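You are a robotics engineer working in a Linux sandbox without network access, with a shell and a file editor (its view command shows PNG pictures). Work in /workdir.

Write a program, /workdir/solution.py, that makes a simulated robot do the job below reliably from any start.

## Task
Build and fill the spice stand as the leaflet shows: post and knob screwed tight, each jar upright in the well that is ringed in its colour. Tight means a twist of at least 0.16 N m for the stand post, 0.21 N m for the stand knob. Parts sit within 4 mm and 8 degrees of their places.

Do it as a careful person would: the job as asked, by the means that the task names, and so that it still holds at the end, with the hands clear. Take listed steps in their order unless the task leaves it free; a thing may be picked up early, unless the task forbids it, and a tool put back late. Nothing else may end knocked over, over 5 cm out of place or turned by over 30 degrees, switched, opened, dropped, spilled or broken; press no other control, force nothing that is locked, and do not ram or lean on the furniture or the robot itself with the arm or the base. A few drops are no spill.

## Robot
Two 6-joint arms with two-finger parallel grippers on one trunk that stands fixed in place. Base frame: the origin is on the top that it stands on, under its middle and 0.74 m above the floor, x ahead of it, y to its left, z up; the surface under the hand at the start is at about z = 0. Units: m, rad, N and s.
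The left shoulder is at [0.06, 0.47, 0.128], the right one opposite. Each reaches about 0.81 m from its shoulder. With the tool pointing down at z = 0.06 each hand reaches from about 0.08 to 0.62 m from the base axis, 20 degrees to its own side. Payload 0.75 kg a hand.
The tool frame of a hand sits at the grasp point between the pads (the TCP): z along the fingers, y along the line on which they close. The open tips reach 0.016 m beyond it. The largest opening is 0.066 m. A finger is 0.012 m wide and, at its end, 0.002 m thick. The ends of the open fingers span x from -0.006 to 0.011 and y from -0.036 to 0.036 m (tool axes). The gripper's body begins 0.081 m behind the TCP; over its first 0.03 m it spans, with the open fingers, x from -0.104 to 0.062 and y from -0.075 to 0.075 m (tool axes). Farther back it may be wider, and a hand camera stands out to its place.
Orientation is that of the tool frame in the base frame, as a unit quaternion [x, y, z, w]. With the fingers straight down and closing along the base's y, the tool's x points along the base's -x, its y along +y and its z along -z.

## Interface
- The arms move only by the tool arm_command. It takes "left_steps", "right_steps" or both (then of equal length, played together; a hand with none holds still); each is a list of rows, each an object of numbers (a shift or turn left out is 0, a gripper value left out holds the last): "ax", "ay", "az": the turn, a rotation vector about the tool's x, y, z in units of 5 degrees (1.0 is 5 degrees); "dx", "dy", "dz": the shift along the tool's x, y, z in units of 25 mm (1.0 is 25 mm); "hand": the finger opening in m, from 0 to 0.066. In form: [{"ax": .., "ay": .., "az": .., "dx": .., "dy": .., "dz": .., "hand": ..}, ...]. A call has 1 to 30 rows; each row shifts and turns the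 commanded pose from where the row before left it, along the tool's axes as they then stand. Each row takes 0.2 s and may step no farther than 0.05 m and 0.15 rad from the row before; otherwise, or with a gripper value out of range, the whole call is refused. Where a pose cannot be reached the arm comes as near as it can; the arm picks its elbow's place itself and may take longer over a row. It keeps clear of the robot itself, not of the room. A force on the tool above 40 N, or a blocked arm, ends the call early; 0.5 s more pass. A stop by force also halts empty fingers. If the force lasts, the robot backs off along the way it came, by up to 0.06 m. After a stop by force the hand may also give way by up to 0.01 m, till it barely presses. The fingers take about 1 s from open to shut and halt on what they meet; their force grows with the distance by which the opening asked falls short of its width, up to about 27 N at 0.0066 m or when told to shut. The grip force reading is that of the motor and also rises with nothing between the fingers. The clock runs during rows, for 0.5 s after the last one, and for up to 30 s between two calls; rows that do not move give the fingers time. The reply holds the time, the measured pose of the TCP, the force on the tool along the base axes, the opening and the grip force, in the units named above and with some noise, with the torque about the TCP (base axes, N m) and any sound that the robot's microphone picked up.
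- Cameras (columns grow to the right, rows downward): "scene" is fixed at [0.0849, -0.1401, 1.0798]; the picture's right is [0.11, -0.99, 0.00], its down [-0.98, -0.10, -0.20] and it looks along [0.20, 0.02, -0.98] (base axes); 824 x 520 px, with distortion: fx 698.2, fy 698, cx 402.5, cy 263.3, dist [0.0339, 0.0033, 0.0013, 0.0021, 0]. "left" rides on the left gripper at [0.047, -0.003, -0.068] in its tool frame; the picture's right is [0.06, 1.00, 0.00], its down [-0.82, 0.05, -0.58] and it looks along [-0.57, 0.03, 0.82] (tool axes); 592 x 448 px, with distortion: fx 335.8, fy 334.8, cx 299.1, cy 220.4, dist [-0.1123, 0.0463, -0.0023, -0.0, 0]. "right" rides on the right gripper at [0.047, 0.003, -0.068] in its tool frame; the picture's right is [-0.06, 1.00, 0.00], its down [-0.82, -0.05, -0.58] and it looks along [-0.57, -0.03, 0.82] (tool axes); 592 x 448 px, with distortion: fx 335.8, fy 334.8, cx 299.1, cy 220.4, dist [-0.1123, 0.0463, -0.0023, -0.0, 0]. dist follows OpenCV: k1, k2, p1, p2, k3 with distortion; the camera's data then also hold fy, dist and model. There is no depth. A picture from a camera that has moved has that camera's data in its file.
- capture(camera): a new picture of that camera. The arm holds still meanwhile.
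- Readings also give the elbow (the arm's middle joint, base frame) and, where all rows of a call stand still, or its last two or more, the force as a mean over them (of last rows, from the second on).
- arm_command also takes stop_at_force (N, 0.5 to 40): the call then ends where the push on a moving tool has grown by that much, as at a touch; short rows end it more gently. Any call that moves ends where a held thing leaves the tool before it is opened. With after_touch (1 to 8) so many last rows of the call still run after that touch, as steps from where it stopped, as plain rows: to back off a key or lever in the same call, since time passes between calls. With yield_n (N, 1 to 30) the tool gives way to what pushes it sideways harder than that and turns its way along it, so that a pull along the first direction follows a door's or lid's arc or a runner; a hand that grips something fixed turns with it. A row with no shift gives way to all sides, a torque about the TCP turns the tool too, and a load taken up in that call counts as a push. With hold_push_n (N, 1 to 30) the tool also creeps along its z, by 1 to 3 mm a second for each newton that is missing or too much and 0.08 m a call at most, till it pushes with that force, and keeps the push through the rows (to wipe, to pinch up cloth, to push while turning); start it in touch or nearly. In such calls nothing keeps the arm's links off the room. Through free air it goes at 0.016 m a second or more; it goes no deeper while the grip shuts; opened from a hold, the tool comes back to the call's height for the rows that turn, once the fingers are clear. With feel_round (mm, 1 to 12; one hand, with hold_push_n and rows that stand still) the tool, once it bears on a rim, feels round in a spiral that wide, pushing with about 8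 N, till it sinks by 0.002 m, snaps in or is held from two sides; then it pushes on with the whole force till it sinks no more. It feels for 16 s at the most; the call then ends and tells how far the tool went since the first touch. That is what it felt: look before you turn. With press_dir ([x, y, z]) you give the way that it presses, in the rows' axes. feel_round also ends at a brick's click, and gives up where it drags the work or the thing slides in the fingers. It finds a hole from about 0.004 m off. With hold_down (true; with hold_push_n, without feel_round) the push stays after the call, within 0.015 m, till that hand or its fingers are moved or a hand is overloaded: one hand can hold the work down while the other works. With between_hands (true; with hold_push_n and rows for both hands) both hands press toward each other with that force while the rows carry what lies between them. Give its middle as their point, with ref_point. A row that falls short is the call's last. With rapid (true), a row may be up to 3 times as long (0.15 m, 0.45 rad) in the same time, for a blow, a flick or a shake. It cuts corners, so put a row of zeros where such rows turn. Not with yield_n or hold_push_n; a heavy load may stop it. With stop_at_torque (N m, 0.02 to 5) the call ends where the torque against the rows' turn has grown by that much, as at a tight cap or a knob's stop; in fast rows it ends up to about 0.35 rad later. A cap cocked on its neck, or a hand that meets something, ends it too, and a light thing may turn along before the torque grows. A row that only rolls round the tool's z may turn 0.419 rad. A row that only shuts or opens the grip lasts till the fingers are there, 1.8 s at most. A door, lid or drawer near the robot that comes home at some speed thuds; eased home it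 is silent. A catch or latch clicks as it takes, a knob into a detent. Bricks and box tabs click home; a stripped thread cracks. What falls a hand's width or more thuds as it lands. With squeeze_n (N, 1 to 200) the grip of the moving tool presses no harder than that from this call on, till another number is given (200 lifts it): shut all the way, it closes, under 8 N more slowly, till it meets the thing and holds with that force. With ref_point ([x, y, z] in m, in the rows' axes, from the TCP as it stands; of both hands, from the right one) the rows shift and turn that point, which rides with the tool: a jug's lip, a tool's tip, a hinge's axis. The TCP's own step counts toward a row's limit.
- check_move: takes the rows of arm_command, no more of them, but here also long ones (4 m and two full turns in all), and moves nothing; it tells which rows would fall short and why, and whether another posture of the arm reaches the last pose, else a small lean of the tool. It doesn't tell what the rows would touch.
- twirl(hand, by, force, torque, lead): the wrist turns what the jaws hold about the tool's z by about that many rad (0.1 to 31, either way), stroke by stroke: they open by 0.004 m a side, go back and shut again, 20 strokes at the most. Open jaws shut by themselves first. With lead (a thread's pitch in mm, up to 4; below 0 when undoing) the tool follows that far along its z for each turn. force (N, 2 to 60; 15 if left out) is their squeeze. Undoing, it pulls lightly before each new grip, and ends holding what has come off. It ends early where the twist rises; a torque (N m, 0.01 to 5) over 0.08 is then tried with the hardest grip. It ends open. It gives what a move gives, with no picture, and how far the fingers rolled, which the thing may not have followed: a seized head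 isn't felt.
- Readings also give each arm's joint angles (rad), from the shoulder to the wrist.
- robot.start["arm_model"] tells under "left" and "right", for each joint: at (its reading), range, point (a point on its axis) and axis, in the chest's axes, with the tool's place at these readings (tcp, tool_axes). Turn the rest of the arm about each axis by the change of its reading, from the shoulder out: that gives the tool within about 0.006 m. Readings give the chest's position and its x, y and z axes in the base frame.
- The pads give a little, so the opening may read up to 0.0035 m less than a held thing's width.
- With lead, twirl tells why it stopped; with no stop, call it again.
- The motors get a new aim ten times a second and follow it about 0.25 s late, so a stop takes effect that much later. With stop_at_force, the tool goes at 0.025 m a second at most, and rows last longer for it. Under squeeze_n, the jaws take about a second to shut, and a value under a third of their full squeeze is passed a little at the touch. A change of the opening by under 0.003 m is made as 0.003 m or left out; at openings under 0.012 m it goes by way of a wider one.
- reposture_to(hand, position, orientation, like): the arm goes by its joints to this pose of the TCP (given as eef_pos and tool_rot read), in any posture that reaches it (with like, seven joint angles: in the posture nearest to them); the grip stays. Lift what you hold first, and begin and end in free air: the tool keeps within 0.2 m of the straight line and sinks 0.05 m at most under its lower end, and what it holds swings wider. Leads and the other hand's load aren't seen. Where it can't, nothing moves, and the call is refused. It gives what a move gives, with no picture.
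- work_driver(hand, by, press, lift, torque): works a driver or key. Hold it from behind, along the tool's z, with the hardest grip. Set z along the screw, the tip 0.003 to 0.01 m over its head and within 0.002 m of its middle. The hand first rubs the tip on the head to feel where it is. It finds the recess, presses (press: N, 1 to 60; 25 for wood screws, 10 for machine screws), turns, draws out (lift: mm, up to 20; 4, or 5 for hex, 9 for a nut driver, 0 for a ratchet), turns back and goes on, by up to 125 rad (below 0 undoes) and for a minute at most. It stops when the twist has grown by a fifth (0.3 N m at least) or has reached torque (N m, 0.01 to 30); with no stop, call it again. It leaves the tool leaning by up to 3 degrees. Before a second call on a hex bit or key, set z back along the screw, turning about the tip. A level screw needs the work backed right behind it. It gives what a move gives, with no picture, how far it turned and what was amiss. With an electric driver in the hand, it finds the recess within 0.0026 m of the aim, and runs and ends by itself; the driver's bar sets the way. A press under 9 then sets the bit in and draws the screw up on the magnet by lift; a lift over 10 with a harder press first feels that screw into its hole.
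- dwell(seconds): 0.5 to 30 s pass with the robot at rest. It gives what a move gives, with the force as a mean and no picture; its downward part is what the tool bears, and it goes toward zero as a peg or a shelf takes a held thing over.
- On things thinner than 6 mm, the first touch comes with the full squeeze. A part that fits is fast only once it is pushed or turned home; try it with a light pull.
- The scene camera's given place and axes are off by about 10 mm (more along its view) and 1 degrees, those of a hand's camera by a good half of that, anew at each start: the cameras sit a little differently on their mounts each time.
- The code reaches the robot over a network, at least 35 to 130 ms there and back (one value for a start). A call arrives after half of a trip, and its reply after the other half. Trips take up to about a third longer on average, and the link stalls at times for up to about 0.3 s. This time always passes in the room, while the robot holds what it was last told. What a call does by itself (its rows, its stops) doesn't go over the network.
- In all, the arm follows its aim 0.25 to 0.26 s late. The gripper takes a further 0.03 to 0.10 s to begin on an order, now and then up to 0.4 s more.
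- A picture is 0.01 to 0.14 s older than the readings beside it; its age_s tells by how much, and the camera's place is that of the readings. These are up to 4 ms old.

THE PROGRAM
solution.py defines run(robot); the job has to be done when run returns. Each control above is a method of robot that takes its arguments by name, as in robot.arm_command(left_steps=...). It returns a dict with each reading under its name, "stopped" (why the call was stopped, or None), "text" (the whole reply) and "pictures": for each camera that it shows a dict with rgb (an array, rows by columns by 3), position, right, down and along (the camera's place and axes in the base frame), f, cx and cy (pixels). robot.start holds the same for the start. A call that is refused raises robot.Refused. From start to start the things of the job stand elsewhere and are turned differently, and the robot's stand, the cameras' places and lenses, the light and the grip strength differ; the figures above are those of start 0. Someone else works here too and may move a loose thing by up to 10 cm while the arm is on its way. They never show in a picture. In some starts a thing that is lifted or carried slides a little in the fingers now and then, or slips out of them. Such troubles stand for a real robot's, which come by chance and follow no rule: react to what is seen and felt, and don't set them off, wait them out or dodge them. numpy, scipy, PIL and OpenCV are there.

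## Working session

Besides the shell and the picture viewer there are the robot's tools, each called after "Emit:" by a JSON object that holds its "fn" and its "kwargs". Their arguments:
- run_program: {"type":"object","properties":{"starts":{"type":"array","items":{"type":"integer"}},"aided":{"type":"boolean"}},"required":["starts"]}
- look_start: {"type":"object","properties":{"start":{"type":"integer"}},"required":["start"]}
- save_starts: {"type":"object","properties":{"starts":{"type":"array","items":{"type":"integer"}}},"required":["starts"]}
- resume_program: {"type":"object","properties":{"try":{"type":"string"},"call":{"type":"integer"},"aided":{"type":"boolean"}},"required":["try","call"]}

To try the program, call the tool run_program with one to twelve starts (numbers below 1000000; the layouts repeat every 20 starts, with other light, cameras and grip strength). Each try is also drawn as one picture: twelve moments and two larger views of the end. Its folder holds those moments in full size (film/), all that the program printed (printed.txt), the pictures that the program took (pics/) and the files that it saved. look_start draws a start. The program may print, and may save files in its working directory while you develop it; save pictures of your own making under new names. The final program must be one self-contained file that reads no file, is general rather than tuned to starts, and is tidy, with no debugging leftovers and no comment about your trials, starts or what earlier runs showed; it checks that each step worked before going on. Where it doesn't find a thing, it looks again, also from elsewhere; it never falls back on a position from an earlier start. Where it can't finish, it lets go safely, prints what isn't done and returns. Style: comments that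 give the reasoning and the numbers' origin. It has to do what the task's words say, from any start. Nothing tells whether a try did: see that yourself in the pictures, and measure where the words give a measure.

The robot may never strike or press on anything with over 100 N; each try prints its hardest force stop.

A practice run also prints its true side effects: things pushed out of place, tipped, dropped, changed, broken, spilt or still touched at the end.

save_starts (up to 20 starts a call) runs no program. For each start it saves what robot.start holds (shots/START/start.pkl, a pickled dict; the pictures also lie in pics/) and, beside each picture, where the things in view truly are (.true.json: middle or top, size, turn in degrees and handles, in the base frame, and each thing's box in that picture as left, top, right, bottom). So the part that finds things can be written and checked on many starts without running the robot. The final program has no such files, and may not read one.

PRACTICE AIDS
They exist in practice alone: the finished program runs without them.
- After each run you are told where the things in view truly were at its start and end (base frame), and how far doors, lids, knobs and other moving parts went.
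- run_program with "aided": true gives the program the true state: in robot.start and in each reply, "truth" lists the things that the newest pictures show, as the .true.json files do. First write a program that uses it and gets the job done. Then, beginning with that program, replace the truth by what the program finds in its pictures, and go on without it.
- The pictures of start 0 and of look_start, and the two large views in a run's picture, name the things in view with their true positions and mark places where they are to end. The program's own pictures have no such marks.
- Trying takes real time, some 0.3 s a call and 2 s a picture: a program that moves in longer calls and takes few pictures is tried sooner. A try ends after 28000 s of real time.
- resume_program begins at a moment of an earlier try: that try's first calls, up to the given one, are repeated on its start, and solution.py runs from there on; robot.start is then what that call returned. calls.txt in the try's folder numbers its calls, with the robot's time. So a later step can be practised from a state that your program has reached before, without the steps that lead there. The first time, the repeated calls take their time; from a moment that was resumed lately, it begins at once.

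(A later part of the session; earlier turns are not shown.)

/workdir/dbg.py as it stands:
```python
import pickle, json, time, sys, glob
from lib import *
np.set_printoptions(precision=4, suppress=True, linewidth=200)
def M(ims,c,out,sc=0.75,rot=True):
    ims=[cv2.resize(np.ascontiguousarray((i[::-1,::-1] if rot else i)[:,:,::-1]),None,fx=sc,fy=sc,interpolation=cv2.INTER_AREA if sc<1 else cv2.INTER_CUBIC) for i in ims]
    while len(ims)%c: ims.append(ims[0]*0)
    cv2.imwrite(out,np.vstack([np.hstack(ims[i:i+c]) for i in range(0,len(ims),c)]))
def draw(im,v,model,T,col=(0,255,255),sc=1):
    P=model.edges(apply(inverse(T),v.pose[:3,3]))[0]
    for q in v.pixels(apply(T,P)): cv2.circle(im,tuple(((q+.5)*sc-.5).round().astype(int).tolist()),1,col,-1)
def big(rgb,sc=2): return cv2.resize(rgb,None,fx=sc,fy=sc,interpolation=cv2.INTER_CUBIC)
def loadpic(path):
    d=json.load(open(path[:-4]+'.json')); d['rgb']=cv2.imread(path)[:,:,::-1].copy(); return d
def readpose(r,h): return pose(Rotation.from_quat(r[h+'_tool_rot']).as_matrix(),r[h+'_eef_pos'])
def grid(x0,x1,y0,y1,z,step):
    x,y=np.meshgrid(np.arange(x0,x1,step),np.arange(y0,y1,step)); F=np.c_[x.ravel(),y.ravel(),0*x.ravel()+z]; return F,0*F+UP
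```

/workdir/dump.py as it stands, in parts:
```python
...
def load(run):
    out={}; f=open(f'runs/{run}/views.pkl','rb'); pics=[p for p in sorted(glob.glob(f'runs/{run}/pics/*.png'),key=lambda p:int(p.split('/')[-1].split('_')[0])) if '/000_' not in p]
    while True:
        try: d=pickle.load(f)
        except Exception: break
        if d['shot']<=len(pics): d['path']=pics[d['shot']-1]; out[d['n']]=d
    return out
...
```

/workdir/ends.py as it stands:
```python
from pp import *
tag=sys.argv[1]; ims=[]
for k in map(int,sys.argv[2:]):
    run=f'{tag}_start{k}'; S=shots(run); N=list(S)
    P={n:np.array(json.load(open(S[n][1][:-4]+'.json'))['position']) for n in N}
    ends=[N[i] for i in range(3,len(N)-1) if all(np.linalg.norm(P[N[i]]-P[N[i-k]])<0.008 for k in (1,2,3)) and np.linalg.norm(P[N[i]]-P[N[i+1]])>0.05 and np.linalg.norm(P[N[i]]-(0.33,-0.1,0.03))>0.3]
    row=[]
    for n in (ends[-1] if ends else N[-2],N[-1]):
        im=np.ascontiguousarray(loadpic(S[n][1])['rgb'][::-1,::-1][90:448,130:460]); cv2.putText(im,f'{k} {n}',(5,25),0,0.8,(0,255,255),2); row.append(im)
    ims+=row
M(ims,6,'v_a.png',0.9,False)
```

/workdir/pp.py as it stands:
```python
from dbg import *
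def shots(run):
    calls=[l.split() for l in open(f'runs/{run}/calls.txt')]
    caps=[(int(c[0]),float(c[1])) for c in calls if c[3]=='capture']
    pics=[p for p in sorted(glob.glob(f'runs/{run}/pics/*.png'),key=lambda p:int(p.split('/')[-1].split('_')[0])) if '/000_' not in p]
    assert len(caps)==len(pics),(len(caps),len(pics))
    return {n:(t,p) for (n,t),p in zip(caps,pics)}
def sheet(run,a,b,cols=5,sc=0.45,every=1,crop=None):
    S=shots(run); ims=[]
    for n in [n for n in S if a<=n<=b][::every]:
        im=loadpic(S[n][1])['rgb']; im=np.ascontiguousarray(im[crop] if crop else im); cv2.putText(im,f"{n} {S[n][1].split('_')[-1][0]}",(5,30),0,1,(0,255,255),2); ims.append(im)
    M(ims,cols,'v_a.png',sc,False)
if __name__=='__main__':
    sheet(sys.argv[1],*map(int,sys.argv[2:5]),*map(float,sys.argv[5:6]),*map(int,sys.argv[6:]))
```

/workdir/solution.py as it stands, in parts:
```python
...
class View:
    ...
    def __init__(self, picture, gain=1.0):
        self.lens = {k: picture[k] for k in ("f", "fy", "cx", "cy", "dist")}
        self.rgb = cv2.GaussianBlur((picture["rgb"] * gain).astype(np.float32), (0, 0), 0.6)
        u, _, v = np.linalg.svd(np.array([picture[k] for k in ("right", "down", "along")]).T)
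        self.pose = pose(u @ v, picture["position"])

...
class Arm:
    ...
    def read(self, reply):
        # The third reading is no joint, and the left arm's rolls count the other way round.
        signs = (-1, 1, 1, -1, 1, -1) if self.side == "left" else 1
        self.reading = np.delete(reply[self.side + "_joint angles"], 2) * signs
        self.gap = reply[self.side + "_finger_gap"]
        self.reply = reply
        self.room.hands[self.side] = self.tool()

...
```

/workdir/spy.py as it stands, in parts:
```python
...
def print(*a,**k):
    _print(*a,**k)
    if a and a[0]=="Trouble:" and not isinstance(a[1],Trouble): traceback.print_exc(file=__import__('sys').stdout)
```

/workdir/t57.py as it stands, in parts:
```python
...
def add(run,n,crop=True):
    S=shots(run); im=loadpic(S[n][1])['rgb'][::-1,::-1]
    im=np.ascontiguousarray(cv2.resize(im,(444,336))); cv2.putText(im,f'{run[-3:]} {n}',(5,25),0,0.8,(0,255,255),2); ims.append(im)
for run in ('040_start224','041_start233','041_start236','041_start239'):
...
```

View /workdir/v_a.png

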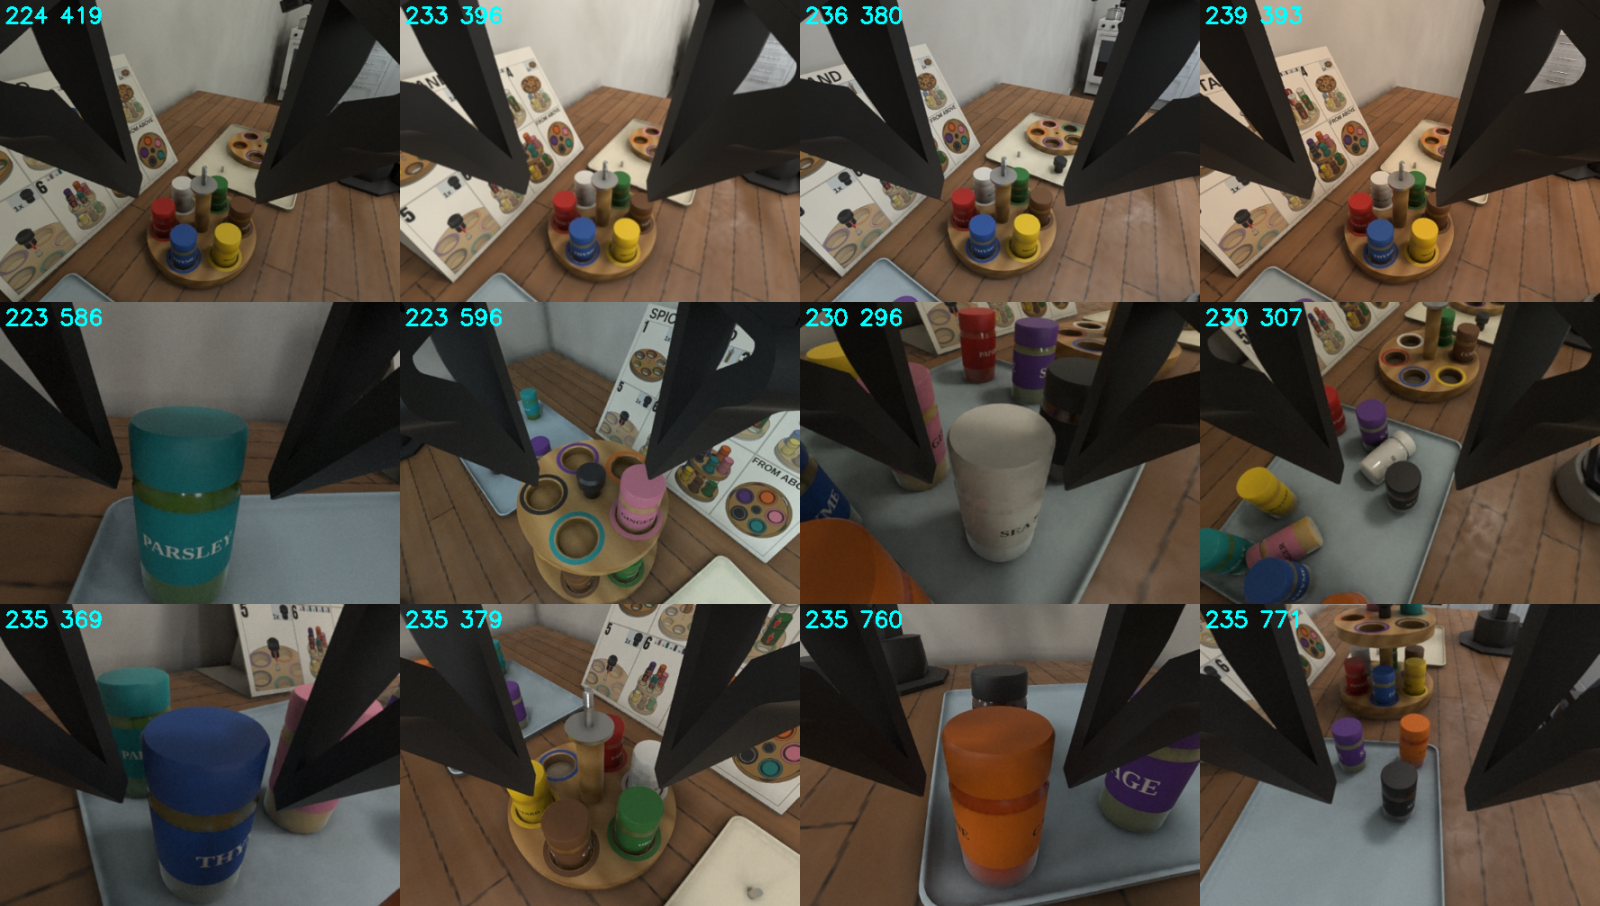

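Emit:
{"fn": "run_program", "kwargs": {"starts": [240,241,242,243,244,245,246,247,248,249,250,251], "aided": false}}

```text
start 240: the program ran to its end; ended at 1385 s after 805 calls; force stops 0; side effects: none; picture: runs/042_start240/film.png
truly, at the start (base frame, m): spice stand foot middle [0.332, -0.112, 0.022], turned -86.0 degrees; spice tier middle [0.34, -0.457, 0.014], turned -69.0 degrees; green oregano jar middle [0.322, 0.128, 0.042], turned -6.0 degrees; white sea salt jar middle [0.247, 0.2, 0.042], turned 1.0 degrees; red paprika jar middle [0.397, 0.056, 0.042], turned 8.0 degrees; blue thyme jar middle [0.322, 0.272, 0.042], turned 15.0 degrees; yellow mustard jar middle [0.397, 0.2, 0.042], turned -6.0 degrees; brown cumin jar middle [0.247, 0.056, 0.042], turned 1.0 degrees; orange cayenne jar middle [0.247, 0.272, 0.042], turned 8.0 degrees; purple sage jar middle [0.322, 0.056, 0.042], turned 15.0 degrees; black allspice jar middle [0.247, 0.128, 0.042], turned -6.0 degrees; teal parsley jar middle [0.397, 0.272, 0.042], turned 1.0 degrees; pink ginger jar middle [0.322, 0.2, 0.042], turned 8.0 degrees; stand post middle [0.404, -0.321, 0.074], turned -94.0 degrees; spice leaflet middle [0.604, -0.095, 0.133], turned -86.0 degrees; pale blue jar tray middle [0.322, 0.164, 0.006], turned -90.0 degrees
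truly, at the end (base frame, m): spice stand foot middle [0.33, -0.113, 0.022], turned -85.0 degrees; spice tier middle [0.33, -0.113, 0.143], turned -86.0 degrees; green oregano jar middle [0.337, -0.178, 0.048], turned -50.0 degrees; white sea salt jar middle [0.389, -0.141, 0.048], turned 2.0 degrees; yellow mustard jar middle [0.271, -0.086, 0.048], turned -94.0 degrees; brown cumin jar middle [0.276, -0.15, 0.048], turned -117.0 degrees; orange cayenne jar middle [0.387, -0.109, 0.176], turned -96.0 degrees; purple sage jar middle [0.344, -0.059, 0.176], turned -14.0 degrees; black allspice jar middle [0.281, -0.083, 0.176], turned -20.0 degrees; teal parsley jar middle [0.287, -0.149, 0.176], turned -133.0 degrees; pink ginger jar middle [0.35, -0.166, 0.176], turned -78.0 degrees; stand knob middle [0.33, -0.113, 0.172], turned -115.0 degrees; cream parts tray middle [0.342, -0.417, 0.01], turned -94.0 degrees; pale blue jar tray middle [0.322, 0.164, 0.006], turned -90.0 degrees
Trouble: the right arm was stopped on its way: stopped in row 5 (right hand): the held thing left the tool; the commanded pose is now the measured one
Trouble: the right arm found no clear way
The stand is built and filled.

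start 241: the program ran to its end; ended at 1179 s after 707 calls; force stops 0; side effects: none; picture: runs/042_start241/film.png
truly, at the start (base frame, m): spice stand foot middle [0.332, -0.112, 0.022], turned -86.0 degrees; spice tier middle [0.336, -0.466, 0.014], turned -58.0 degrees; green oregano jar middle [0.33, 0.132, 0.042], turned -7.0 degrees; white sea salt jar middle [0.256, 0.206, 0.042], turned 0.0 degrees; red paprika jar middle [0.404, 0.059, 0.042], turned 7.0 degrees; blue thyme jar middle [0.333, 0.276, 0.042], turned 14.0 degrees; yellow mustard jar middle [0.406, 0.203, 0.042], turned -7.0 degrees; brown cumin jar middle [0.254, 0.062, 0.042], turned 0.0 degrees; orange cayenne jar middle [0.258, 0.278, 0.042], turned 7.0 degrees; purple sage jar middle [0.329, 0.06, 0.042], turned 14.0 degrees; black allspice jar middle [0.255, 0.134, 0.042], turned -7.0 degrees; teal parsley jar middle [0.408, 0.275, 0.042], turned 0.0 degrees; pink ginger jar middle [0.331, 0.204, 0.042], turned 7.0 degrees; stand post middle [0.374, -0.32, 0.074], turned -83.0 degrees; stand knob middle [0.264, -0.333, 0.023], turned -83.0 degrees; pale blue jar tray middle [0.331, 0.168, 0.006], turned -91.0 degrees
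truly, at the end (base frame, m): spice stand foot middle [0.329, -0.112, 0.022], turned -85.0 degrees; spice tier middle [0.329, -0.111, 0.143], turned -88.0 degrees; green oregano jar middle [0.336, -0.177, 0.048], turned -35.0 degrees; white sea salt jar middle [0.389, -0.139, 0.048], turned -14.0 degrees; blue thyme jar middle [0.323, -0.047, 0.048], turned -45.0 degrees; yellow mustard jar middle [0.269, -0.085, 0.048], turned -111.0 degrees; brown cumin jar middle [0.276, -0.149, 0.048], turned -29.0 degrees; orange cayenne jar middle [0.386, -0.108, 0.176], turned -54.0 degrees; purple sage jar middle [0.345, -0.056, 0.176], turned -61.0 degrees; black allspice jar middle [0.281, -0.081, 0.176], turned -22.0 degrees; teal parsley jar middle [0.285, -0.146, 0.176], turned -90.0 degrees; pink ginger jar middle [0.348, -0.164, 0.176], turned -39.0 degrees; stand knob middle [0.329, -0.112, 0.172], turned -89.0 degrees; cream parts tray middle [0.331, -0.426, 0.01], turned -83.0 degrees; pale blue jar tray middle [0.331, 0.168, 0.006], turned -91.0 degrees
The stand is built and filled.

start 242: the program ran to its end; ended at 1341 s after 836 calls; force stops 0; side effects: none; picture: runs/042_start242/film.png
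truly, at the start (base frame, m): spice stand foot middle [0.332, -0.112, 0.022], turned -86.0 degrees; spice tier middle [0.335, -0.447, 0.014], turned -56.0 degrees; green oregano jar middle [0.311, 0.172, 0.042], turned 3.0 degrees; white sea salt jar middle [0.226, 0.232, 0.042], turned 10.0 degrees; red paprika jar middle [0.396, 0.112, 0.042], turned 17.0 degrees; blue thyme jar middle [0.289, 0.315, 0.042], turned 24.0 degrees; yellow mustard jar middle [0.374, 0.255, 0.042], turned 3.0 degrees; brown cumin jar middle [0.247, 0.09, 0.042], turned 10.0 degrees; orange cayenne jar middle [0.215, 0.303, 0.042], turned 17.0 degrees; purple sage jar middle [0.322, 0.101, 0.042], turned 24.0 degrees; black allspice jar middle [0.237, 0.161, 0.042], turned 3.0 degrees; teal parsley jar middle [0.363, 0.326, 0.042], turned 10.0 degrees; pink ginger jar middle [0.3, 0.243, 0.042], turned 17.0 degrees; stand post middle [0.368, -0.3, 0.074], turned -81.0 degrees; stand knob middle [0.259, -0.317, 0.023], turned -81.0 degrees; pale blue jar tray middle [0.305, 0.208, 0.006], turned -81.0 degrees
truly, at the end (base frame, m): spice stand foot middle [0.326, -0.112, 0.022], turned -82.0 degrees; spice tier middle [0.325, -0.112, 0.143], turned -81.0 degrees; green oregano jar middle [0.336, -0.177, 0.048], turned -24.0 degrees; white sea salt jar middle [0.387, -0.136, 0.048], turned 43.0 degrees; blue thyme jar middle [0.317, -0.046, 0.048], turned -33.0 degrees; yellow mustard jar middle [0.264, -0.087, 0.048], turned -102.0 degrees; brown cumin jar middle [0.275, -0.152, 0.048], turned -30.0 degrees; orange cayenne jar middle [0.381, -0.103, 0.176], turned 14.0 degrees; purple sage jar middle [0.335, -0.057, 0.176], turned -6.0 degrees; black allspice jar middle [0.274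, -0.087, 0.176], turned -14.0 degrees; teal parsley jar middle [0.286, -0.153, 0.176], turned -78.0 degrees; pink ginger jar middle [0.352, -0.162, 0.176], turned -29.0 degrees; stand knob middle [0.326, -0.112, 0.172], turned -93.0 degrees; cream parts tray middle [0.329, -0.407, 0.01], turned -81.0 degrees; pale blue jar tray middle [0.305, 0.208, 0.006], turned -81.0 degrees
The stand is built and filled.

start 243: the program ran to its end; ended at 1178 s after 700 calls; force stops 0; side effects: none; picture: runs/042_start243/film.png
truly, at the start (base frame, m): spice stand foot middle [0.332, -0.062, 0.022], turned -86.0 degrees; spice tier middle [0.334, -0.392, 0.014], turned -69.0 degrees; green oregano jar middle [0.333, 0.2, 0.042], turned 0.0 degrees; white sea salt jar middle [0.251, 0.264, 0.042], turned 7.0 degrees; red paprika jar middle [0.416, 0.137, 0.042], turned 14.0 degrees; blue thyme jar middle [0.317, 0.344, 0.042], turned 21.0 degrees; yellow mustard jar middle [0.4, 0.28, 0.042], turned 0.0 degrees; brown cumin jar middle [0.267, 0.121, 0.042], turned 7.0 degrees; orange cayenne jar middle [0.243, 0.335, 0.042], turned 14.0 degrees; purple sage jar middle [0.341, 0.129, 0.042], turned 21.0 degrees; black allspice jar middle [0.259, 0.192, 0.042], turned 0.0 degrees; teal parsley jar middle [0.392, 0.352, 0.042], turned 7.0 degrees; pink ginger jar middle [0.325, 0.272, 0.042], turned 14.0 degrees; stand post middle [0.399, -0.256, 0.074], turned -94.0 degrees; stand knob middle [0.289, -0.248, 0.023], turned -94.0 degrees; cream parts tray middle [0.336, -0.352, 0.01], turned -94.0 degrees
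truly, at the end (base frame, m): spice stand foot middle [0.331, -0.062, 0.022], turned -86.0 degrees; spice tier middle [0.33, -0.062, 0.143], turned -85.0 degrees; yellow mustard jar middle [0.272, -0.035, 0.048], turned -105.0 degrees; brown cumin jar middle [0.277, -0.098, 0.048], turned -23.0 degrees; orange cayenne jar middle [0.388, -0.058, 0.176], turned 44.0 degrees; purple sage jar middle [0.343, -0.007, 0.176], turned -14.0 degrees; black allspice jar middle [0.282, -0.033, 0.176], turned 0.0 degrees; teal parsley jar middle [0.288, -0.101, 0.176], turned -68.0 degrees; pink ginger jar middle [0.353, -0.115, 0.176], turned -167.0 degrees; stand knob middle [0.331, -0.062, 0.172], turned -97.0 degrees; cream parts tray middle [0.336, -0.352, 0.01], turned -94.0 degrees; pale blue jar tray middle [0.329, 0.236, 0.006], turned -84.0 degrees
Trouble: not where expected: purple jar
The stand is built and filled.

start 244: the program ran to its end; ended at 1430 s after 867 calls; force stops 0; side effects: none; picture: runs/042_start244/film.png
truly, at the start (base frame, m): spice stand foot middle [0.332, -0.062, 0.022], turned -86.0 degrees; spice tier middle [0.33, -0.396, 0.014], turned -63.0 degrees; green oregano jar middle [0.34, 0.226, 0.042], turned -4.0 degrees; white sea salt jar middle [0.262, 0.295, 0.042], turned 3.0 degrees; red paprika jar middle [0.418, 0.158, 0.042], turned 10.0 degrees; blue thyme jar middle [0.334, 0.37, 0.042], turned 17.0 degrees; yellow mustard jar middle [0.412, 0.302, 0.042], turned -4.0 degrees; brown cumin jar middle [0.268, 0.151, 0.042], turned 3.0 degrees; orange cayenne jar middle [0.259, 0.367, 0.042], turned 10.0 degrees; purple sage jar middle [0.343, 0.154, 0.042], turned 17.0 degrees; black allspice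 jar middle [0.265, 0.223, 0.042], turned -4.0 degrees; teal parsley jar middle [0.409, 0.373, 0.042], turned 3.0 degrees; pink ginger jar middle [0.337, 0.298, 0.042], turned 10.0 degrees; stand post middle [0.38, -0.254, 0.074], turned -88.0 degrees; stand knob middle [0.27, -0.258, 0.023], turned -88.0 degrees; spice leaflet middle [0.598, -0.023, 0.133], turned -90.0 degrees
truly, at the end (base frame, m): spice stand foot middle [0.329, -0.063, 0.022], turned -85.0 degrees; spice tier middle [0.329, -0.063, 0.143], turned -85.0 degrees; blue thyme jar middle [0.323, 0.002, 0.048], turned -43.0 degrees; yellow mustard jar middle [0.269, -0.036, 0.048], turned -18.0 degrees; brown cumin jar middle [0.276, -0.1, 0.048], turned -41.0 degrees; orange cayenne jar middle [0.386, -0.057, 0.176], turned -65.0 degrees; purple sage jar middle [0.341, -0.009, 0.176], turned -44.0 degrees; black allspice jar middle [0.28, -0.034, 0.176], turned -22.0 degrees; teal parsley jar middle [0.286, -0.101, 0.176], turned -79.0 degrees; pink ginger jar middle [0.351, -0.116, 0.176], turned -170.0 degrees; stand knob middle [0.329, -0.063, 0.172], turned -106.0 degrees; cream parts tray middle [0.328, -0.356, 0.01], turned -88.0 degrees; pale blue jar tray middle [0.338, 0.262, 0.006], turned -88.0 degrees
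The stand is built and filled.

start 245: the program ran to its end; ended at 1387 s after 796 calls; force stops 0; side effects: none; picture: runs/042_start245/film.png
truly, at the start (base frame, m): spice stand foot middle [0.332, -0.112, 0.022], turned -86.0 degrees; spice tier middle [0.333, -0.449, 0.014], turned -70.0 degrees; green oregano jar middle [0.33, 0.139, 0.042], turned -4.0 degrees; white sea salt jar middle [0.253, 0.209, 0.042], turned 3.0 degrees; red paprika jar middle [0.408, 0.07, 0.042], turned 10.0 degrees; blue thyme jar middle [0.325, 0.283, 0.042], turned 17.0 degrees; yellow mustard jar middle [0.403, 0.214, 0.042], turned -4.0 degrees; brown cumin jar middle [0.258, 0.065, 0.042], turned 3.0 degrees; orange cayenne jar middle [0.25, 0.281, 0.042], turned 10.0 degrees; purple sage jar middle [0.333, 0.067, 0.042], turned 17.0 degrees; black allspice jar middle [0.255, 0.137, 0.042], turned -4.0 degrees; teal parsley jar middle [0.4, 0.286, 0.042], turned 3.0 degrees; pink ginger jar middle [0.328, 0.211, 0.042], turned 10.0 degrees; stand post middle [0.399, -0.314, 0.074], turned -95.0 degrees; stand knob middle [0.29, -0.305, 0.023], turned -95.0 degrees; pale blue jar tray middle [0.329, 0.175, 0.006], turned -88.0 degrees
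truly, at the end (base frame, m): spice stand foot middle [0.332, -0.113, 0.022], turned -86.0 degrees; spice tier middle [0.331, -0.113, 0.143], turned -91.0 degrees; green oregano jar middle [0.336, -0.178, 0.048], turned -123.0 degrees; yellow mustard jar middle [0.272, -0.085, 0.048], turned -109.0 degrees; brown cumin jar middle [0.277, -0.148, 0.048], turned -42.0 degrees; orange cayenne jar middle [0.388, -0.113, 0.176], turned -26.0 degrees; purple sage jar middle [0.349, -0.058, 0.176], turned 66.0 degrees; black allspice jar middle [0.284, -0.08, 0.176], turned -19.0 degrees; teal parsley jar middle [0.285, -0.145, 0.176], turned -72.0 degrees; pink ginger jar middle [0.349, -0.167, 0.176], turned -20.0 degrees; stand knob middle [0.332, -0.113, 0.172], turned -101.0 degrees; cream parts tray middle [0.337, -0.409, 0.01], turned -95.0 degrees; pale blue jar tray middle [0.329, 0.175, 0.006], turned -88.0 degrees
Trouble: the left arm was stopped on its way: stopped in row 5 (left hand): the held thing left the tool; the commanded pose is now the measured one
The stand is built and filled.

start 246: the program ran to its end; ended at 1384 s after 848 calls; force stops 0; side effects: none; picture: runs/042_start246/film.png
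truly, at the start (base frame, m): spice stand foot middle [0.332, -0.112, 0.022], turned -86.0 degrees; spice tier middle [0.333, -0.438, 0.014], turned -65.0 degrees; green oregano jar middle [0.311, 0.156, 0.042], turned 1.0 degrees; white sea salt jar middle [0.228, 0.219, 0.042], turned 8.0 degrees; red paprika jar middle [0.393, 0.093, 0.042], turned 15.0 degrees; blue thyme jar middle [0.294, 0.299, 0.042], turned 22.0 degrees; yellow mustard jar middle [0.377, 0.236, 0.042], turned 1.0 degrees; brown cumin jar middle [0.244, 0.076, 0.042], turned 8.0 degrees; orange cayenne jar middle [0.22, 0.291, 0.042], turned 15.0 degrees; purple sage jar middle [0.319, 0.085, 0.042], turned 22.0 degrees; black allspice jar middle [0.236, 0.148, 0.042], turned 1.0 degrees; teal parsley jar middle [0.369, 0.308, 0.042], turned 8.0 degrees; pink ginger jar middle [0.302, 0.228, 0.042], turned 15.0 degrees; stand post middle [0.389, -0.298, 0.074], turned -90.0 degrees; stand knob middle [0.279, -0.298, 0.023], turned -90.0 degrees; spice leaflet middle [0.609, -0.126, 0.133], turned -90.0 degrees
truly, at the end (base frame, m): spice stand foot middle [0.327, -0.113, 0.022], turned -83.0 degrees; spice tier middle [0.326, -0.113, 0.143], turned -85.0 degrees; green oregano jar middle [0.336, -0.178, 0.048], turned -131.0 degrees; white sea salt jar middle [0.387, -0.139, 0.048], turned 102.0 degrees; blue thyme jar middle [0.32, -0.048, 0.048], turned -22.0 degrees; yellow mustard jar middle [0.266, -0.088, 0.048], turned -12.0 degrees; brown cumin jar middle [0.273, -0.152, 0.048], turned -34.0 degrees; orange cayenne jar middle [0.384, -0.108, 0.176], turned -77.0 degrees; purple sage jar middle [0.338, -0.057, 0.176], turned -10.0 degrees; black allspice jar middle [0.278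, -0.083, 0.176], turned 1.0 degrees; teal parsley jar middle [0.284, -0.15, 0.176], turned -143.0 degrees; pink ginger jar middle [0.348, -0.164, 0.176], turned -62.0 degrees; stand knob middle [0.327, -0.113, 0.172], turned -110.0 degrees; cream parts tray middle [0.334, -0.398, 0.01], turned -90.0 degrees; pale blue jar tray middle [0.307, 0.192, 0.006], turned -83.0 degrees
Trouble: not where expected: white jar
The stand is built and filled.

start 247: the program ran to its end; ended at 1319 s after 789 calls; force stops 0; side effects: none; picture: runs/042_start247/film.png
truly, at the start (base frame, m): spice stand foot middle [0.332, -0.112, 0.022], turned -86.0 degrees; spice tier middle [0.338, -0.443, 0.014], turned -59.0 degrees; green oregano jar middle [0.334, 0.129, 0.042], turned -6.0 degrees; white sea salt jar middle [0.259, 0.201, 0.042], turned 1.0 degrees; red paprika jar middle [0.409, 0.057, 0.042], turned 8.0 degrees; blue thyme jar middle [0.334, 0.273, 0.042], turned 15.0 degrees; yellow mustard jar middle [0.409, 0.201, 0.042], turned -6.0 degrees; brown cumin jar middle [0.259, 0.057, 0.042], turned 1.0 degrees; orange cayenne jar middle [0.259, 0.273, 0.042], turned 8.0 degrees; purple sage jar middle [0.334, 0.057, 0.042], turned 15.0 degrees; black allspice jar middle [0.259, 0.129, 0.042], turned -6.0 degrees; teal parsley jar middle [0.409, 0.273, 0.042], turned 1.0 degrees; pink ginger jar middle [0.334, 0.201, 0.042], turned 8.0 degrees; stand post middle [0.377, -0.298, 0.074], turned -84.0 degrees; stand knob middle [0.268, -0.31, 0.023], turned -84.0 degrees; spice leaflet middle [0.603, -0.048, 0.133], turned -88.0 degrees
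truly, at the end (base frame, m): spice stand foot middle [0.329, -0.114, 0.022], turned -85.0 degrees; spice tier middle [0.329, -0.113, 0.143], turned -87.0 degrees; green oregano jar middle [0.336, -0.179, 0.048], turned -168.0 degrees; white sea salt jar middle [0.39, -0.14, 0.048], turned 19.0 degrees; blue thyme jar middle [0.323, -0.049, 0.048], turned -43.0 degrees; yellow mustard jar middle [0.27, -0.087, 0.048], turned -92.0 degrees; brown cumin jar middle [0.275, -0.151, 0.048], turned -116.0 degrees; orange cayenne jar middle [0.386, -0.109, 0.176], turned -111.0 degrees; purple sage jar middle [0.344, -0.059, 0.176], turned 2.0 degrees; black allspice jar middle [0.282, -0.081, 0.176], turned -6.0 degrees; teal parsley jar middle [0.285, -0.148, 0.176], turned -149.0 degrees; pink ginger jar middle [0.349, -0.165, 0.176], turned -97.0 degrees; stand knob middle [0.329, -0.114, 0.172], turned -88.0 degrees; cream parts tray middle [0.334, -0.404, 0.01], turned -84.0 degrees; pale blue jar tray middle [0.334, 0.165, 0.006], turned -90.0 degrees
The stand is built and filled.

start 248: the program ran to its end; ended at 1342 s after 786 calls; force stops 0; side effects: none; picture: runs/042_start248/film.png
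truly, at the start (base frame, m): spice stand foot middle [0.332, -0.112, 0.022], turned -86.0 degrees; spice tier middle [0.339, -0.444, 0.014], turned -64.0 degrees; green oregano jar middle [0.315, 0.163, 0.042], turned -1.0 degrees; white sea salt jar middle [0.234, 0.228, 0.042], turned 6.0 degrees; red paprika jar middle [0.396, 0.098, 0.042], turned 13.0 degrees; blue thyme jar middle [0.302, 0.307, 0.042], turned 20.0 degrees; yellow mustard jar middle [0.383, 0.242, 0.042], turned -1.0 degrees; brown cumin jar middle [0.247, 0.085, 0.042], turned 6.0 degrees; orange cayenne jar middle [0.227, 0.3, 0.042], turned 13.0 degrees; purple sage jar middle [0.321, 0.092, 0.042], turned 20.0 degrees; black allspice jar middle [0.24, 0.157, 0.042], turned -1.0 degrees; teal parsley jar middle [0.377, 0.313, 0.042], turned 6.0 degrees; pink ginger jar middle [0.309, 0.235, 0.042], turned 13.0 degrees; stand post middle [0.393, -0.303, 0.074], turned -89.0 degrees; stand knob middle [0.283, -0.304, 0.023], turned -89.0 degrees; pale blue jar tray middle [0.312, 0.199, 0.006], turned -85.0 degrees
truly, at the end (base frame, m): spice stand foot middle [0.332, -0.112, 0.022], turned -86.0 degrees; spice tier middle [0.331, -0.112, 0.143], turned -85.0 degrees; green oregano jar middle [0.337, -0.177, 0.048], turned 14.0 degrees; white sea salt jar middle [0.392, -0.14, 0.048], turned 37.0 degrees; blue thyme jar middle [0.327, -0.047, 0.048], turned -26.0 degrees; yellow mustard jar middle [0.272, -0.082, 0.048], turned -16.0 degrees; brown cumin jar middle [0.278, -0.148, 0.048], turned -38.0 degrees; orange cayenne jar middle [0.388, -0.106, 0.176], turned -76.0 degrees; purple sage jar middle [0.345, -0.056, 0.176], turned 5.0 degrees; black allspice jar middle [0.282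, -0.084, 0.176], turned -31.0 degrees; teal parsley jar middle [0.288, -0.149, 0.176], turned -116.0 degrees; pink ginger jar middle [0.353, -0.164, 0.176], turned -62.0 degrees; stand knob middle [0.332, -0.112, 0.172], turned -94.0 degrees; cream parts tray middle [0.339, -0.404, 0.01], turned -89.0 degrees; pale blue jar tray middle [0.312, 0.199, 0.006], turned -85.0 degrees
The stand is built and filled.

start 249: the program ran to its end; ended at 1244 s after 761 calls; force stops 0; side effects: none; picture: runs/042_start249/film.png
truly, at the start (base frame, m): spice stand foot middle [0.332, -0.112, 0.022], turned -86.0 degrees; spice tier middle [0.339, -0.449, 0.014], turned -64.0 degrees; green oregano jar middle [0.332, 0.162, 0.042], turned 1.0 degrees; white sea salt jar middle [0.249, 0.225, 0.042], turned 8.0 degrees; red paprika jar middle [0.414, 0.099, 0.042], turned 15.0 degrees; blue thyme jar middle [0.315, 0.305, 0.042], turned 22.0 degrees; yellow mustard jar middle [0.398, 0.242, 0.042], turned 1.0 degrees; brown cumin jar middle [0.265, 0.082, 0.042], turned 8.0 degrees; orange cayenne jar middle [0.241, 0.296, 0.042], turned 15.0 degrees; purple sage jar middle [0.34, 0.09, 0.042], turned 22.0 degrees; black allspice jar middle [0.257, 0.153, 0.042], turned 1.0 degrees; teal parsley jar middle [0.39, 0.313, 0.042], turned 8.0 degrees; pink ginger jar middle [0.323, 0.233, 0.042], turned 15.0 degrees; stand post middle [0.392, -0.308, 0.074], turned -89.0 degrees; stand knob middle [0.282, -0.31, 0.023], turned -89.0 degrees; pale blue jar tray middle [0.328, 0.198, 0.006], turned -83.0 degrees
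truly, at the end (base frame, m): spice stand foot middle [0.332, -0.112, 0.022], turned -86.0 degrees; spice tier middle [0.331, -0.112, 0.143], turned -84.0 degrees; green oregano jar middle [0.337, -0.177, 0.048], turned -44.0 degrees; white sea salt jar middle [0.392, -0.142, 0.048], turned 52.0 degrees; red paprika jar middle [0.387, -0.076, 0.048], turned -60.0 degrees; blue thyme jar middle [0.328, -0.047, 0.048], turned -39.0 degrees; yellow mustard jar middle [0.273, -0.083, 0.048], turned 61.0 degrees; brown cumin jar middle [0.278, -0.148, 0.048], turned -37.0 degrees; orange cayenne jar middle [0.387, -0.105, 0.176], turned -32.0 degrees; purple sage jar middle [0.343, -0.057, 0.176], turned -24.0 degrees; black allspice jar middle [0.282, -0.084, 0.176], turned -30.0 degrees; teal parsley jar middle [0.29, -0.149, 0.176], turned -69.0 degrees; pink ginger jar middle [0.355, -0.163, 0.176], turned -16.0 degrees; stand knob middle [0.332, -0.112, 0.172], turned 112.0 degrees; cream parts tray middle [0.339, -0.409, 0.01], turned -89.0 degrees; pale blue jar tray middle [0.328, 0.197, 0.006], turned -83.0 degrees
The stand is built and filled.

start 250: the program ran to its end; ended at 1349 s after 808 calls; force stops 0; side effects: none; picture: runs/042_start250/film.png
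truly, at the start (base frame, m): spice stand foot middle [0.332, -0.112, 0.022], turned -86.0 degrees; spice tier middle [0.349, -0.449, 0.014], turned -65.0 degrees; green oregano jar middle [0.305, 0.168, 0.042], turned 3.0 degrees; white sea salt jar middle [0.22, 0.228, 0.042], turned 10.0 degrees; red paprika jar middle [0.39, 0.108, 0.042], turned 17.0 degrees; blue thyme jar middle [0.283, 0.31, 0.042], turned 24.0 degrees; yellow mustard jar middle [0.368, 0.251, 0.042], turned 3.0 degrees; brown cumin jar middle [0.242, 0.086, 0.042], turned 10.0 degrees; orange cayenne jar middle [0.209, 0.299, 0.042], turned 17.0 degrees; purple sage jar middle [0.316, 0.097, 0.042], turned 24.0 degrees; black allspice jar middle [0.231, 0.157, 0.042], turned 3.0 degrees; teal parsley jar middle [0.357, 0.322, 0.042], turned 10.0 degrees; pink ginger jar middle [0.294, 0.239, 0.042], turned 17.0 degrees; stand post middle [0.403, -0.309, 0.074], turned -90.0 degrees; stand knob middle [0.293, -0.309, 0.023], turned -90.0 degrees; pale blue jar tray middle [0.299, 0.204, 0.006], turned -81.0 degrees
truly, at the end (base frame, m): spice stand foot middle [0.332, -0.112, 0.022], turned -86.0 degrees; spice tier middle [0.331, -0.112, 0.143], turned -88.0 degrees; green oregano jar middle [0.337, -0.177, 0.048], turned -12.0 degrees; white sea salt jar middle [0.391, -0.143, 0.048], turned 51.0 degrees; blue thyme jar middle [0.327, -0.047, 0.048], turned -36.0 degrees; yellow mustard jar middle [0.273, -0.084, 0.048], turned 47.0 degrees; brown cumin jar middle [0.277, -0.148, 0.048], turned -35.0 degrees; orange cayenne jar middle [0.389, -0.109, 0.176], turned -57.0 degrees; purple sage jar middle [0.347, -0.057, 0.176], turned -50.0 degrees; black allspice jar middle [0.284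, -0.081, 0.176], turned -18.0 degrees; teal parsley jar middle [0.287, -0.147, 0.176], turned -93.0 degrees; pink ginger jar middle [0.35, -0.167, 0.176], turned -28.0 degrees; stand knob middle [0.332, -0.112, 0.172], turned -162.0 degrees; cream parts tray middle [0.349, -0.409, 0.01], turned -90.0 degrees; pale blue jar tray middle [0.299, 0.204, 0.006], turned -81.0 degrees
Trouble: not where expected: black jar
Trouble: not where expected: orange jar
The stand is built and filled.

start 251: the program ran to its end; ended at 1256 s after 741 calls; force stops 0; side effects: none; picture: runs/042_start251/film.png
truly, at the start (base frame, m): spice stand foot middle [0.332, -0.112, 0.022], turned -86.0 degrees; spice tier middle [0.342, -0.442, 0.014], turned -59.0 degrees; green oregano jar middle [0.337, 0.128, 0.042], turned -6.0 degrees; white sea salt jar middle [0.262, 0.2, 0.042], turned 1.0 degrees; red paprika jar middle [0.412, 0.055, 0.042], turned 8.0 degrees; blue thyme jar middle [0.337, 0.272, 0.042], turned 15.0 degrees; yellow mustard jar middle [0.412, 0.199, 0.042], turned -6.0 degrees; brown cumin jar middle [0.262, 0.056, 0.042], turned 1.0 degrees; orange cayenne jar middle [0.262, 0.272, 0.042], turned 8.0 degrees; purple sage jar middle [0.337, 0.056, 0.042], turned 15.0 degrees; black allspice jar middle [0.262, 0.128, 0.042], turned -6.0 degrees; teal parsley jar middle [0.412, 0.271, 0.042], turned 1.0 degrees; pink ginger jar middle [0.337, 0.2, 0.042], turned 8.0 degrees; stand post middle [0.383, -0.297, 0.074], turned -84.0 degrees; stand knob middle [0.273, -0.308, 0.023], turned -84.0 degrees; pale blue jar tray middle [0.337, 0.164, 0.006], turned -90.0 degrees
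truly, at the end (base frame, m): spice stand foot middle [0.331, -0.113, 0.022], turned -86.0 degrees; spice tier middle [0.33, -0.113, 0.143], turned -84.0 degrees; green oregano jar middle [0.336, -0.177, 0.048], turned -51.0 degrees; white sea salt jar middle [0.39, -0.141, 0.048], turned 33.0 degrees; blue thyme jar middle [0.325, -0.048, 0.048], turned -121.0 degrees; yellow mustard jar middle [0.271, -0.085, 0.048], turned -96.0 degrees; brown cumin jar middle [0.277, -0.149, 0.048], turned -28.0 degrees; orange cayenne jar middle [0.388, -0.105, 0.176], turned -158.0 degrees; purple sage jar middle [0.343, -0.057, 0.176], turned -14.0 degrees; black allspice jar middle [0.281, -0.085, 0.176], turned -21.0 degrees; teal parsley jar middle [0.289, -0.15, 0.176], turned -180.0 degrees; pink ginger jar middle [0.354, -0.164, 0.176], turned -22.0 degrees; stand knob middle [0.331, -0.113, 0.172], turned -86.0 degrees; cream parts tray middle [0.338, -0.402, 0.01], turned -84.0 degrees; pale blue jar tray middle [0.337, 0.164, 0.006], turned -90.0 degrees
Trouble: not where expected: blue jar
The stand is built and filled.
```

```bash
cd /workdir && cmp solution.py sol_040.py && cmp solution.py runs/042_start251/solution.py && echo same; python3 ends.py 042 $(seq 240 251); grep -c Trouble runs/04[012]_*/printed.txt | grep -v ':0'; grep -h Trouble runs/04[012]_*/printed.txt | sed 's/row [0-9]*//' | sort | uniq -c
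```

```text
same
runs/040_start222/printed.txt:1
runs/040_start223/printed.txt:1
runs/040_start228/printed.txt:1
runs/040_start229/printed.txt:1
runs/041_start230/printed.txt:3
runs/041_start234/printed.txt:2
runs/041_start235/printed.txt:2
runs/042_start240/printed.txt:2
runs/042_start243/printed.txt:1
runs/042_start245/printed.txt:1
runs/042_start246/printed.txt:1
runs/042_start250/printed.txt:2
runs/042_start251/printed.txt:1
      3 Trouble: not where expected: black jar
      1 Trouble: not where expected: blue jar
      2 Trouble: not where expected: green jar
      1 Trouble: not where expected: orange jar
      1 Trouble: not where expected: purple jar
      3 Trouble: not where expected: white jar
      1 Trouble: the fingers stand 0 mm apart: they don't hold the orange jar
      4 Trouble: the left arm was stopped on its way: stopped in  (left hand): the held thing left the tool; the commanded pose is now the measured one
      1 Trouble: the left hand has no room for the white jar
      1 Trouble: the right arm found no clear way
      1 Trouble: the right arm was stopped on its way: stopped in  (right hand): the held thing left the tool; the commanded pose is now the measured one
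```

View /workdir/v_a.png

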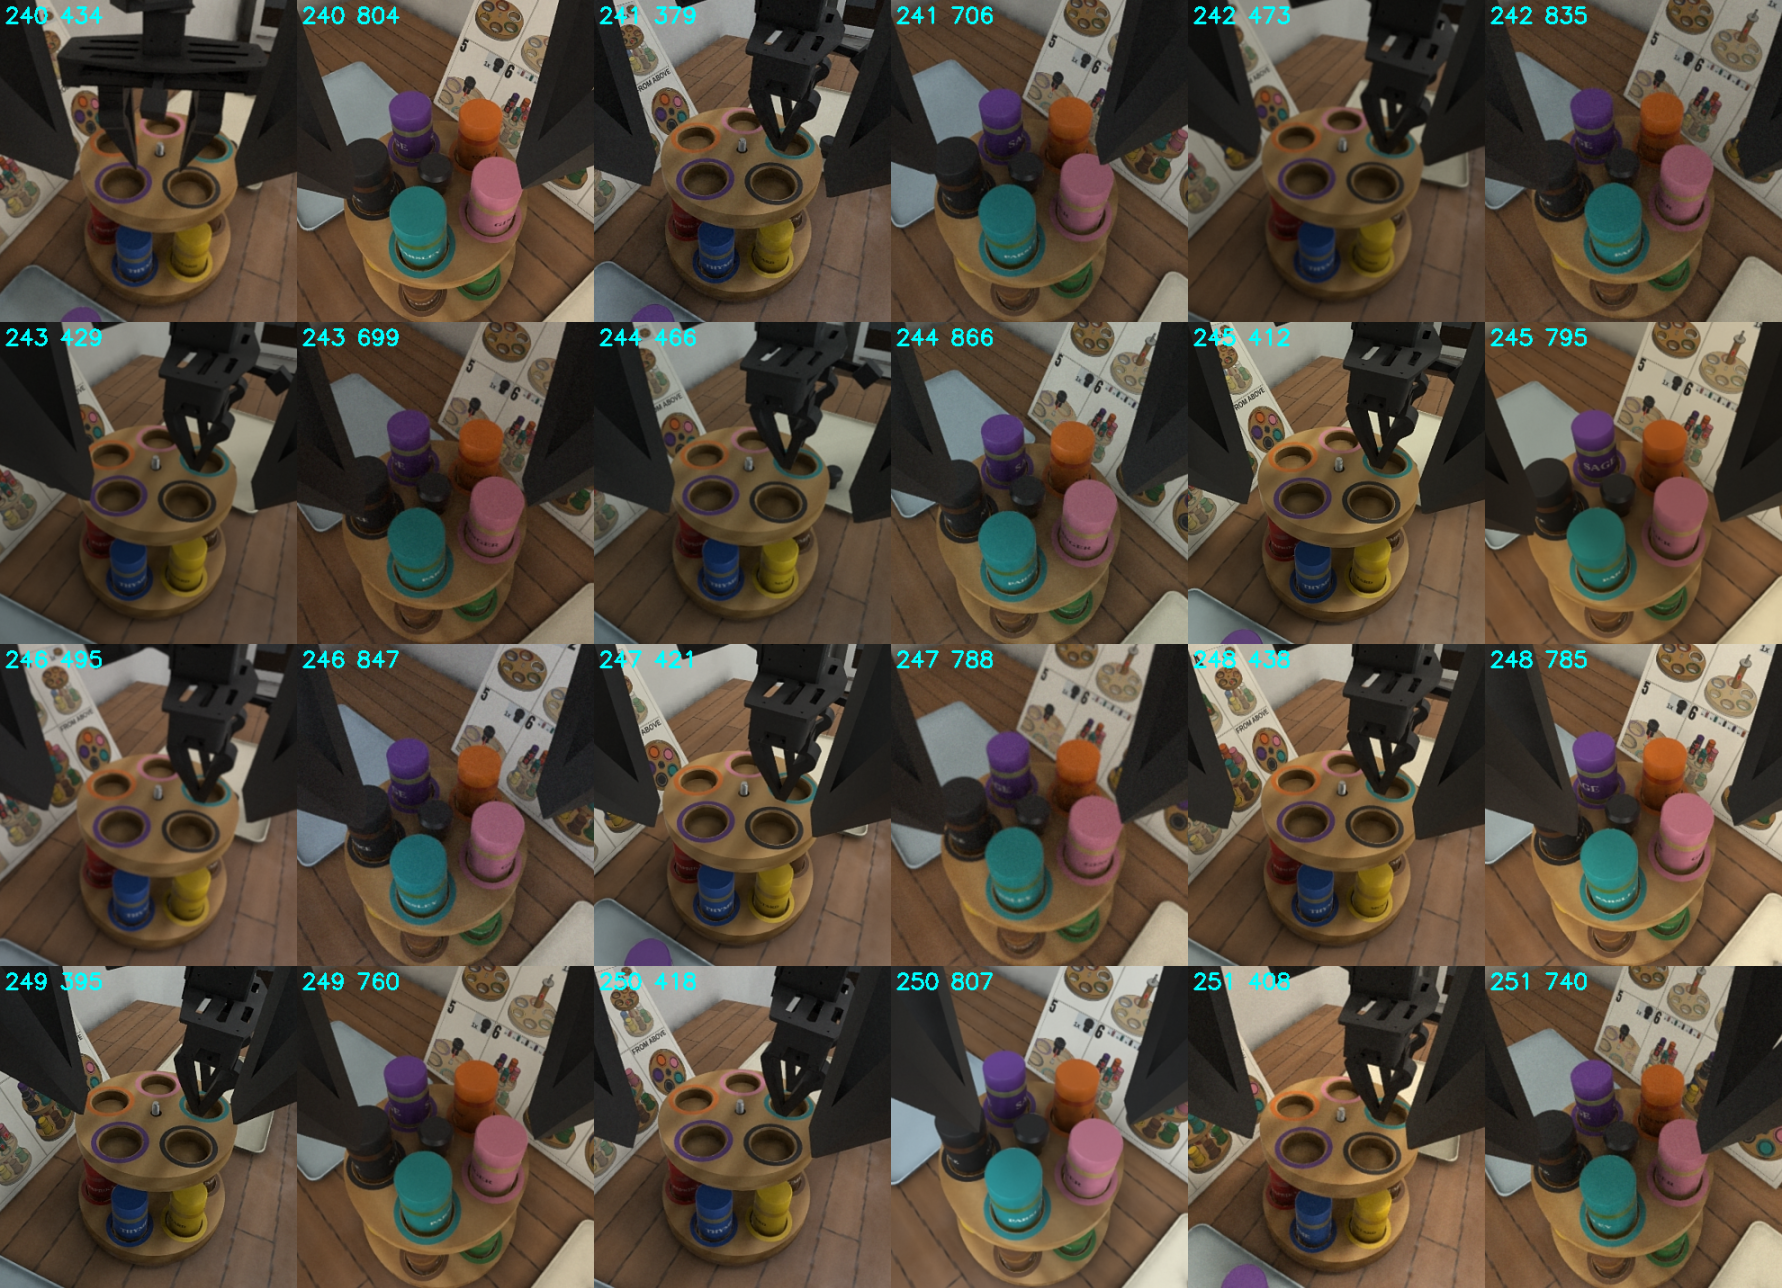

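```bash
cd /workdir && cat > t58.py <<'E'
from pp import *
ims=[]
def add(run,n):
    S=shots(run); im=loadpic(S[n][1])['rgb'][::-1,::-1]
    im=np.ascontiguousarray(cv2.resize(im,(444,336))); cv2.putText(im,f'{run[-3:]} {n}',(5,25),0,0.8,(0,255,255),2); ims.append(im)
for run in ('042_start243','042_start244','042_start245'):
    S=shots(run); N=list(S)
    P={n:np.array(json.load(open(S[n][1][:-4]+'.json'))['position']) for n in N}
    e=[N[i] for i in range(3,len(N)-1) if all(np.linalg.norm(P[N[i]]-P[N[i-k]])<0.008 for k in (1,2,3)) and np.linalg.norm(P[N[i]]-P[N[i+1]])>0.05 and np.linalg.norm(P[N[i]]-(0.33,-0.1,0.03))>0.3][-1]
    add(run,[n for n in N if e-60<n<=e and np.linalg.norm(P[n]-P[e])<0.02][0])
ims.append(ims[0]*0)
for run in ('042_start240','042_start245'):
    S=shots(run); calls=[l.split() for l in open(f'runs/{run}/calls.txt')]
    d=[int(c[0]) for c in calls if c[3]=='dwell'][::2]; print(run,d)
    add(run,max(n for n in S if n<d[0]))
    for n in [n for n in S if n>d[0]][:3]: add(run,n)
M(ims,4,'v_a.png',0.85,False)
E
python3 t58.py; awk 'length>100' solution.py | wc -l; grep -nE 'truth|open\(|pickle|print\(|imwrite|\bstart [0-9]|trial|TODO|debug' solution.py; grep -nE '^(import|from) ' solution.py; python3 - <<'E'
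import ast,re
s=open('/workdir/solution.py').read(); t=ast.parse(s)
print('unused:',[n.name for n in ast.walk(t) if isinstance(n,(ast.FunctionDef,ast.ClassDef)) and not n.name.startswith('__') and len(re.findall(r'\b'+n.name+r'\b',s))<2])
E
```

```text
042_start240 [387, 765]
042_start245 [675]
0
2094:            print("Trouble:", trouble)
2130:        print("Not in place: " + names(undone) if undone else "The stand is built and filled.")
14:import collections
15:import contextlib
16:import copy
17:import functools
18:import itertools
20:import cv2
21:import numpy as np
22:from scipy.optimize import least_squares
23:from scipy.spatial.transform import Rotation
unused: []
```

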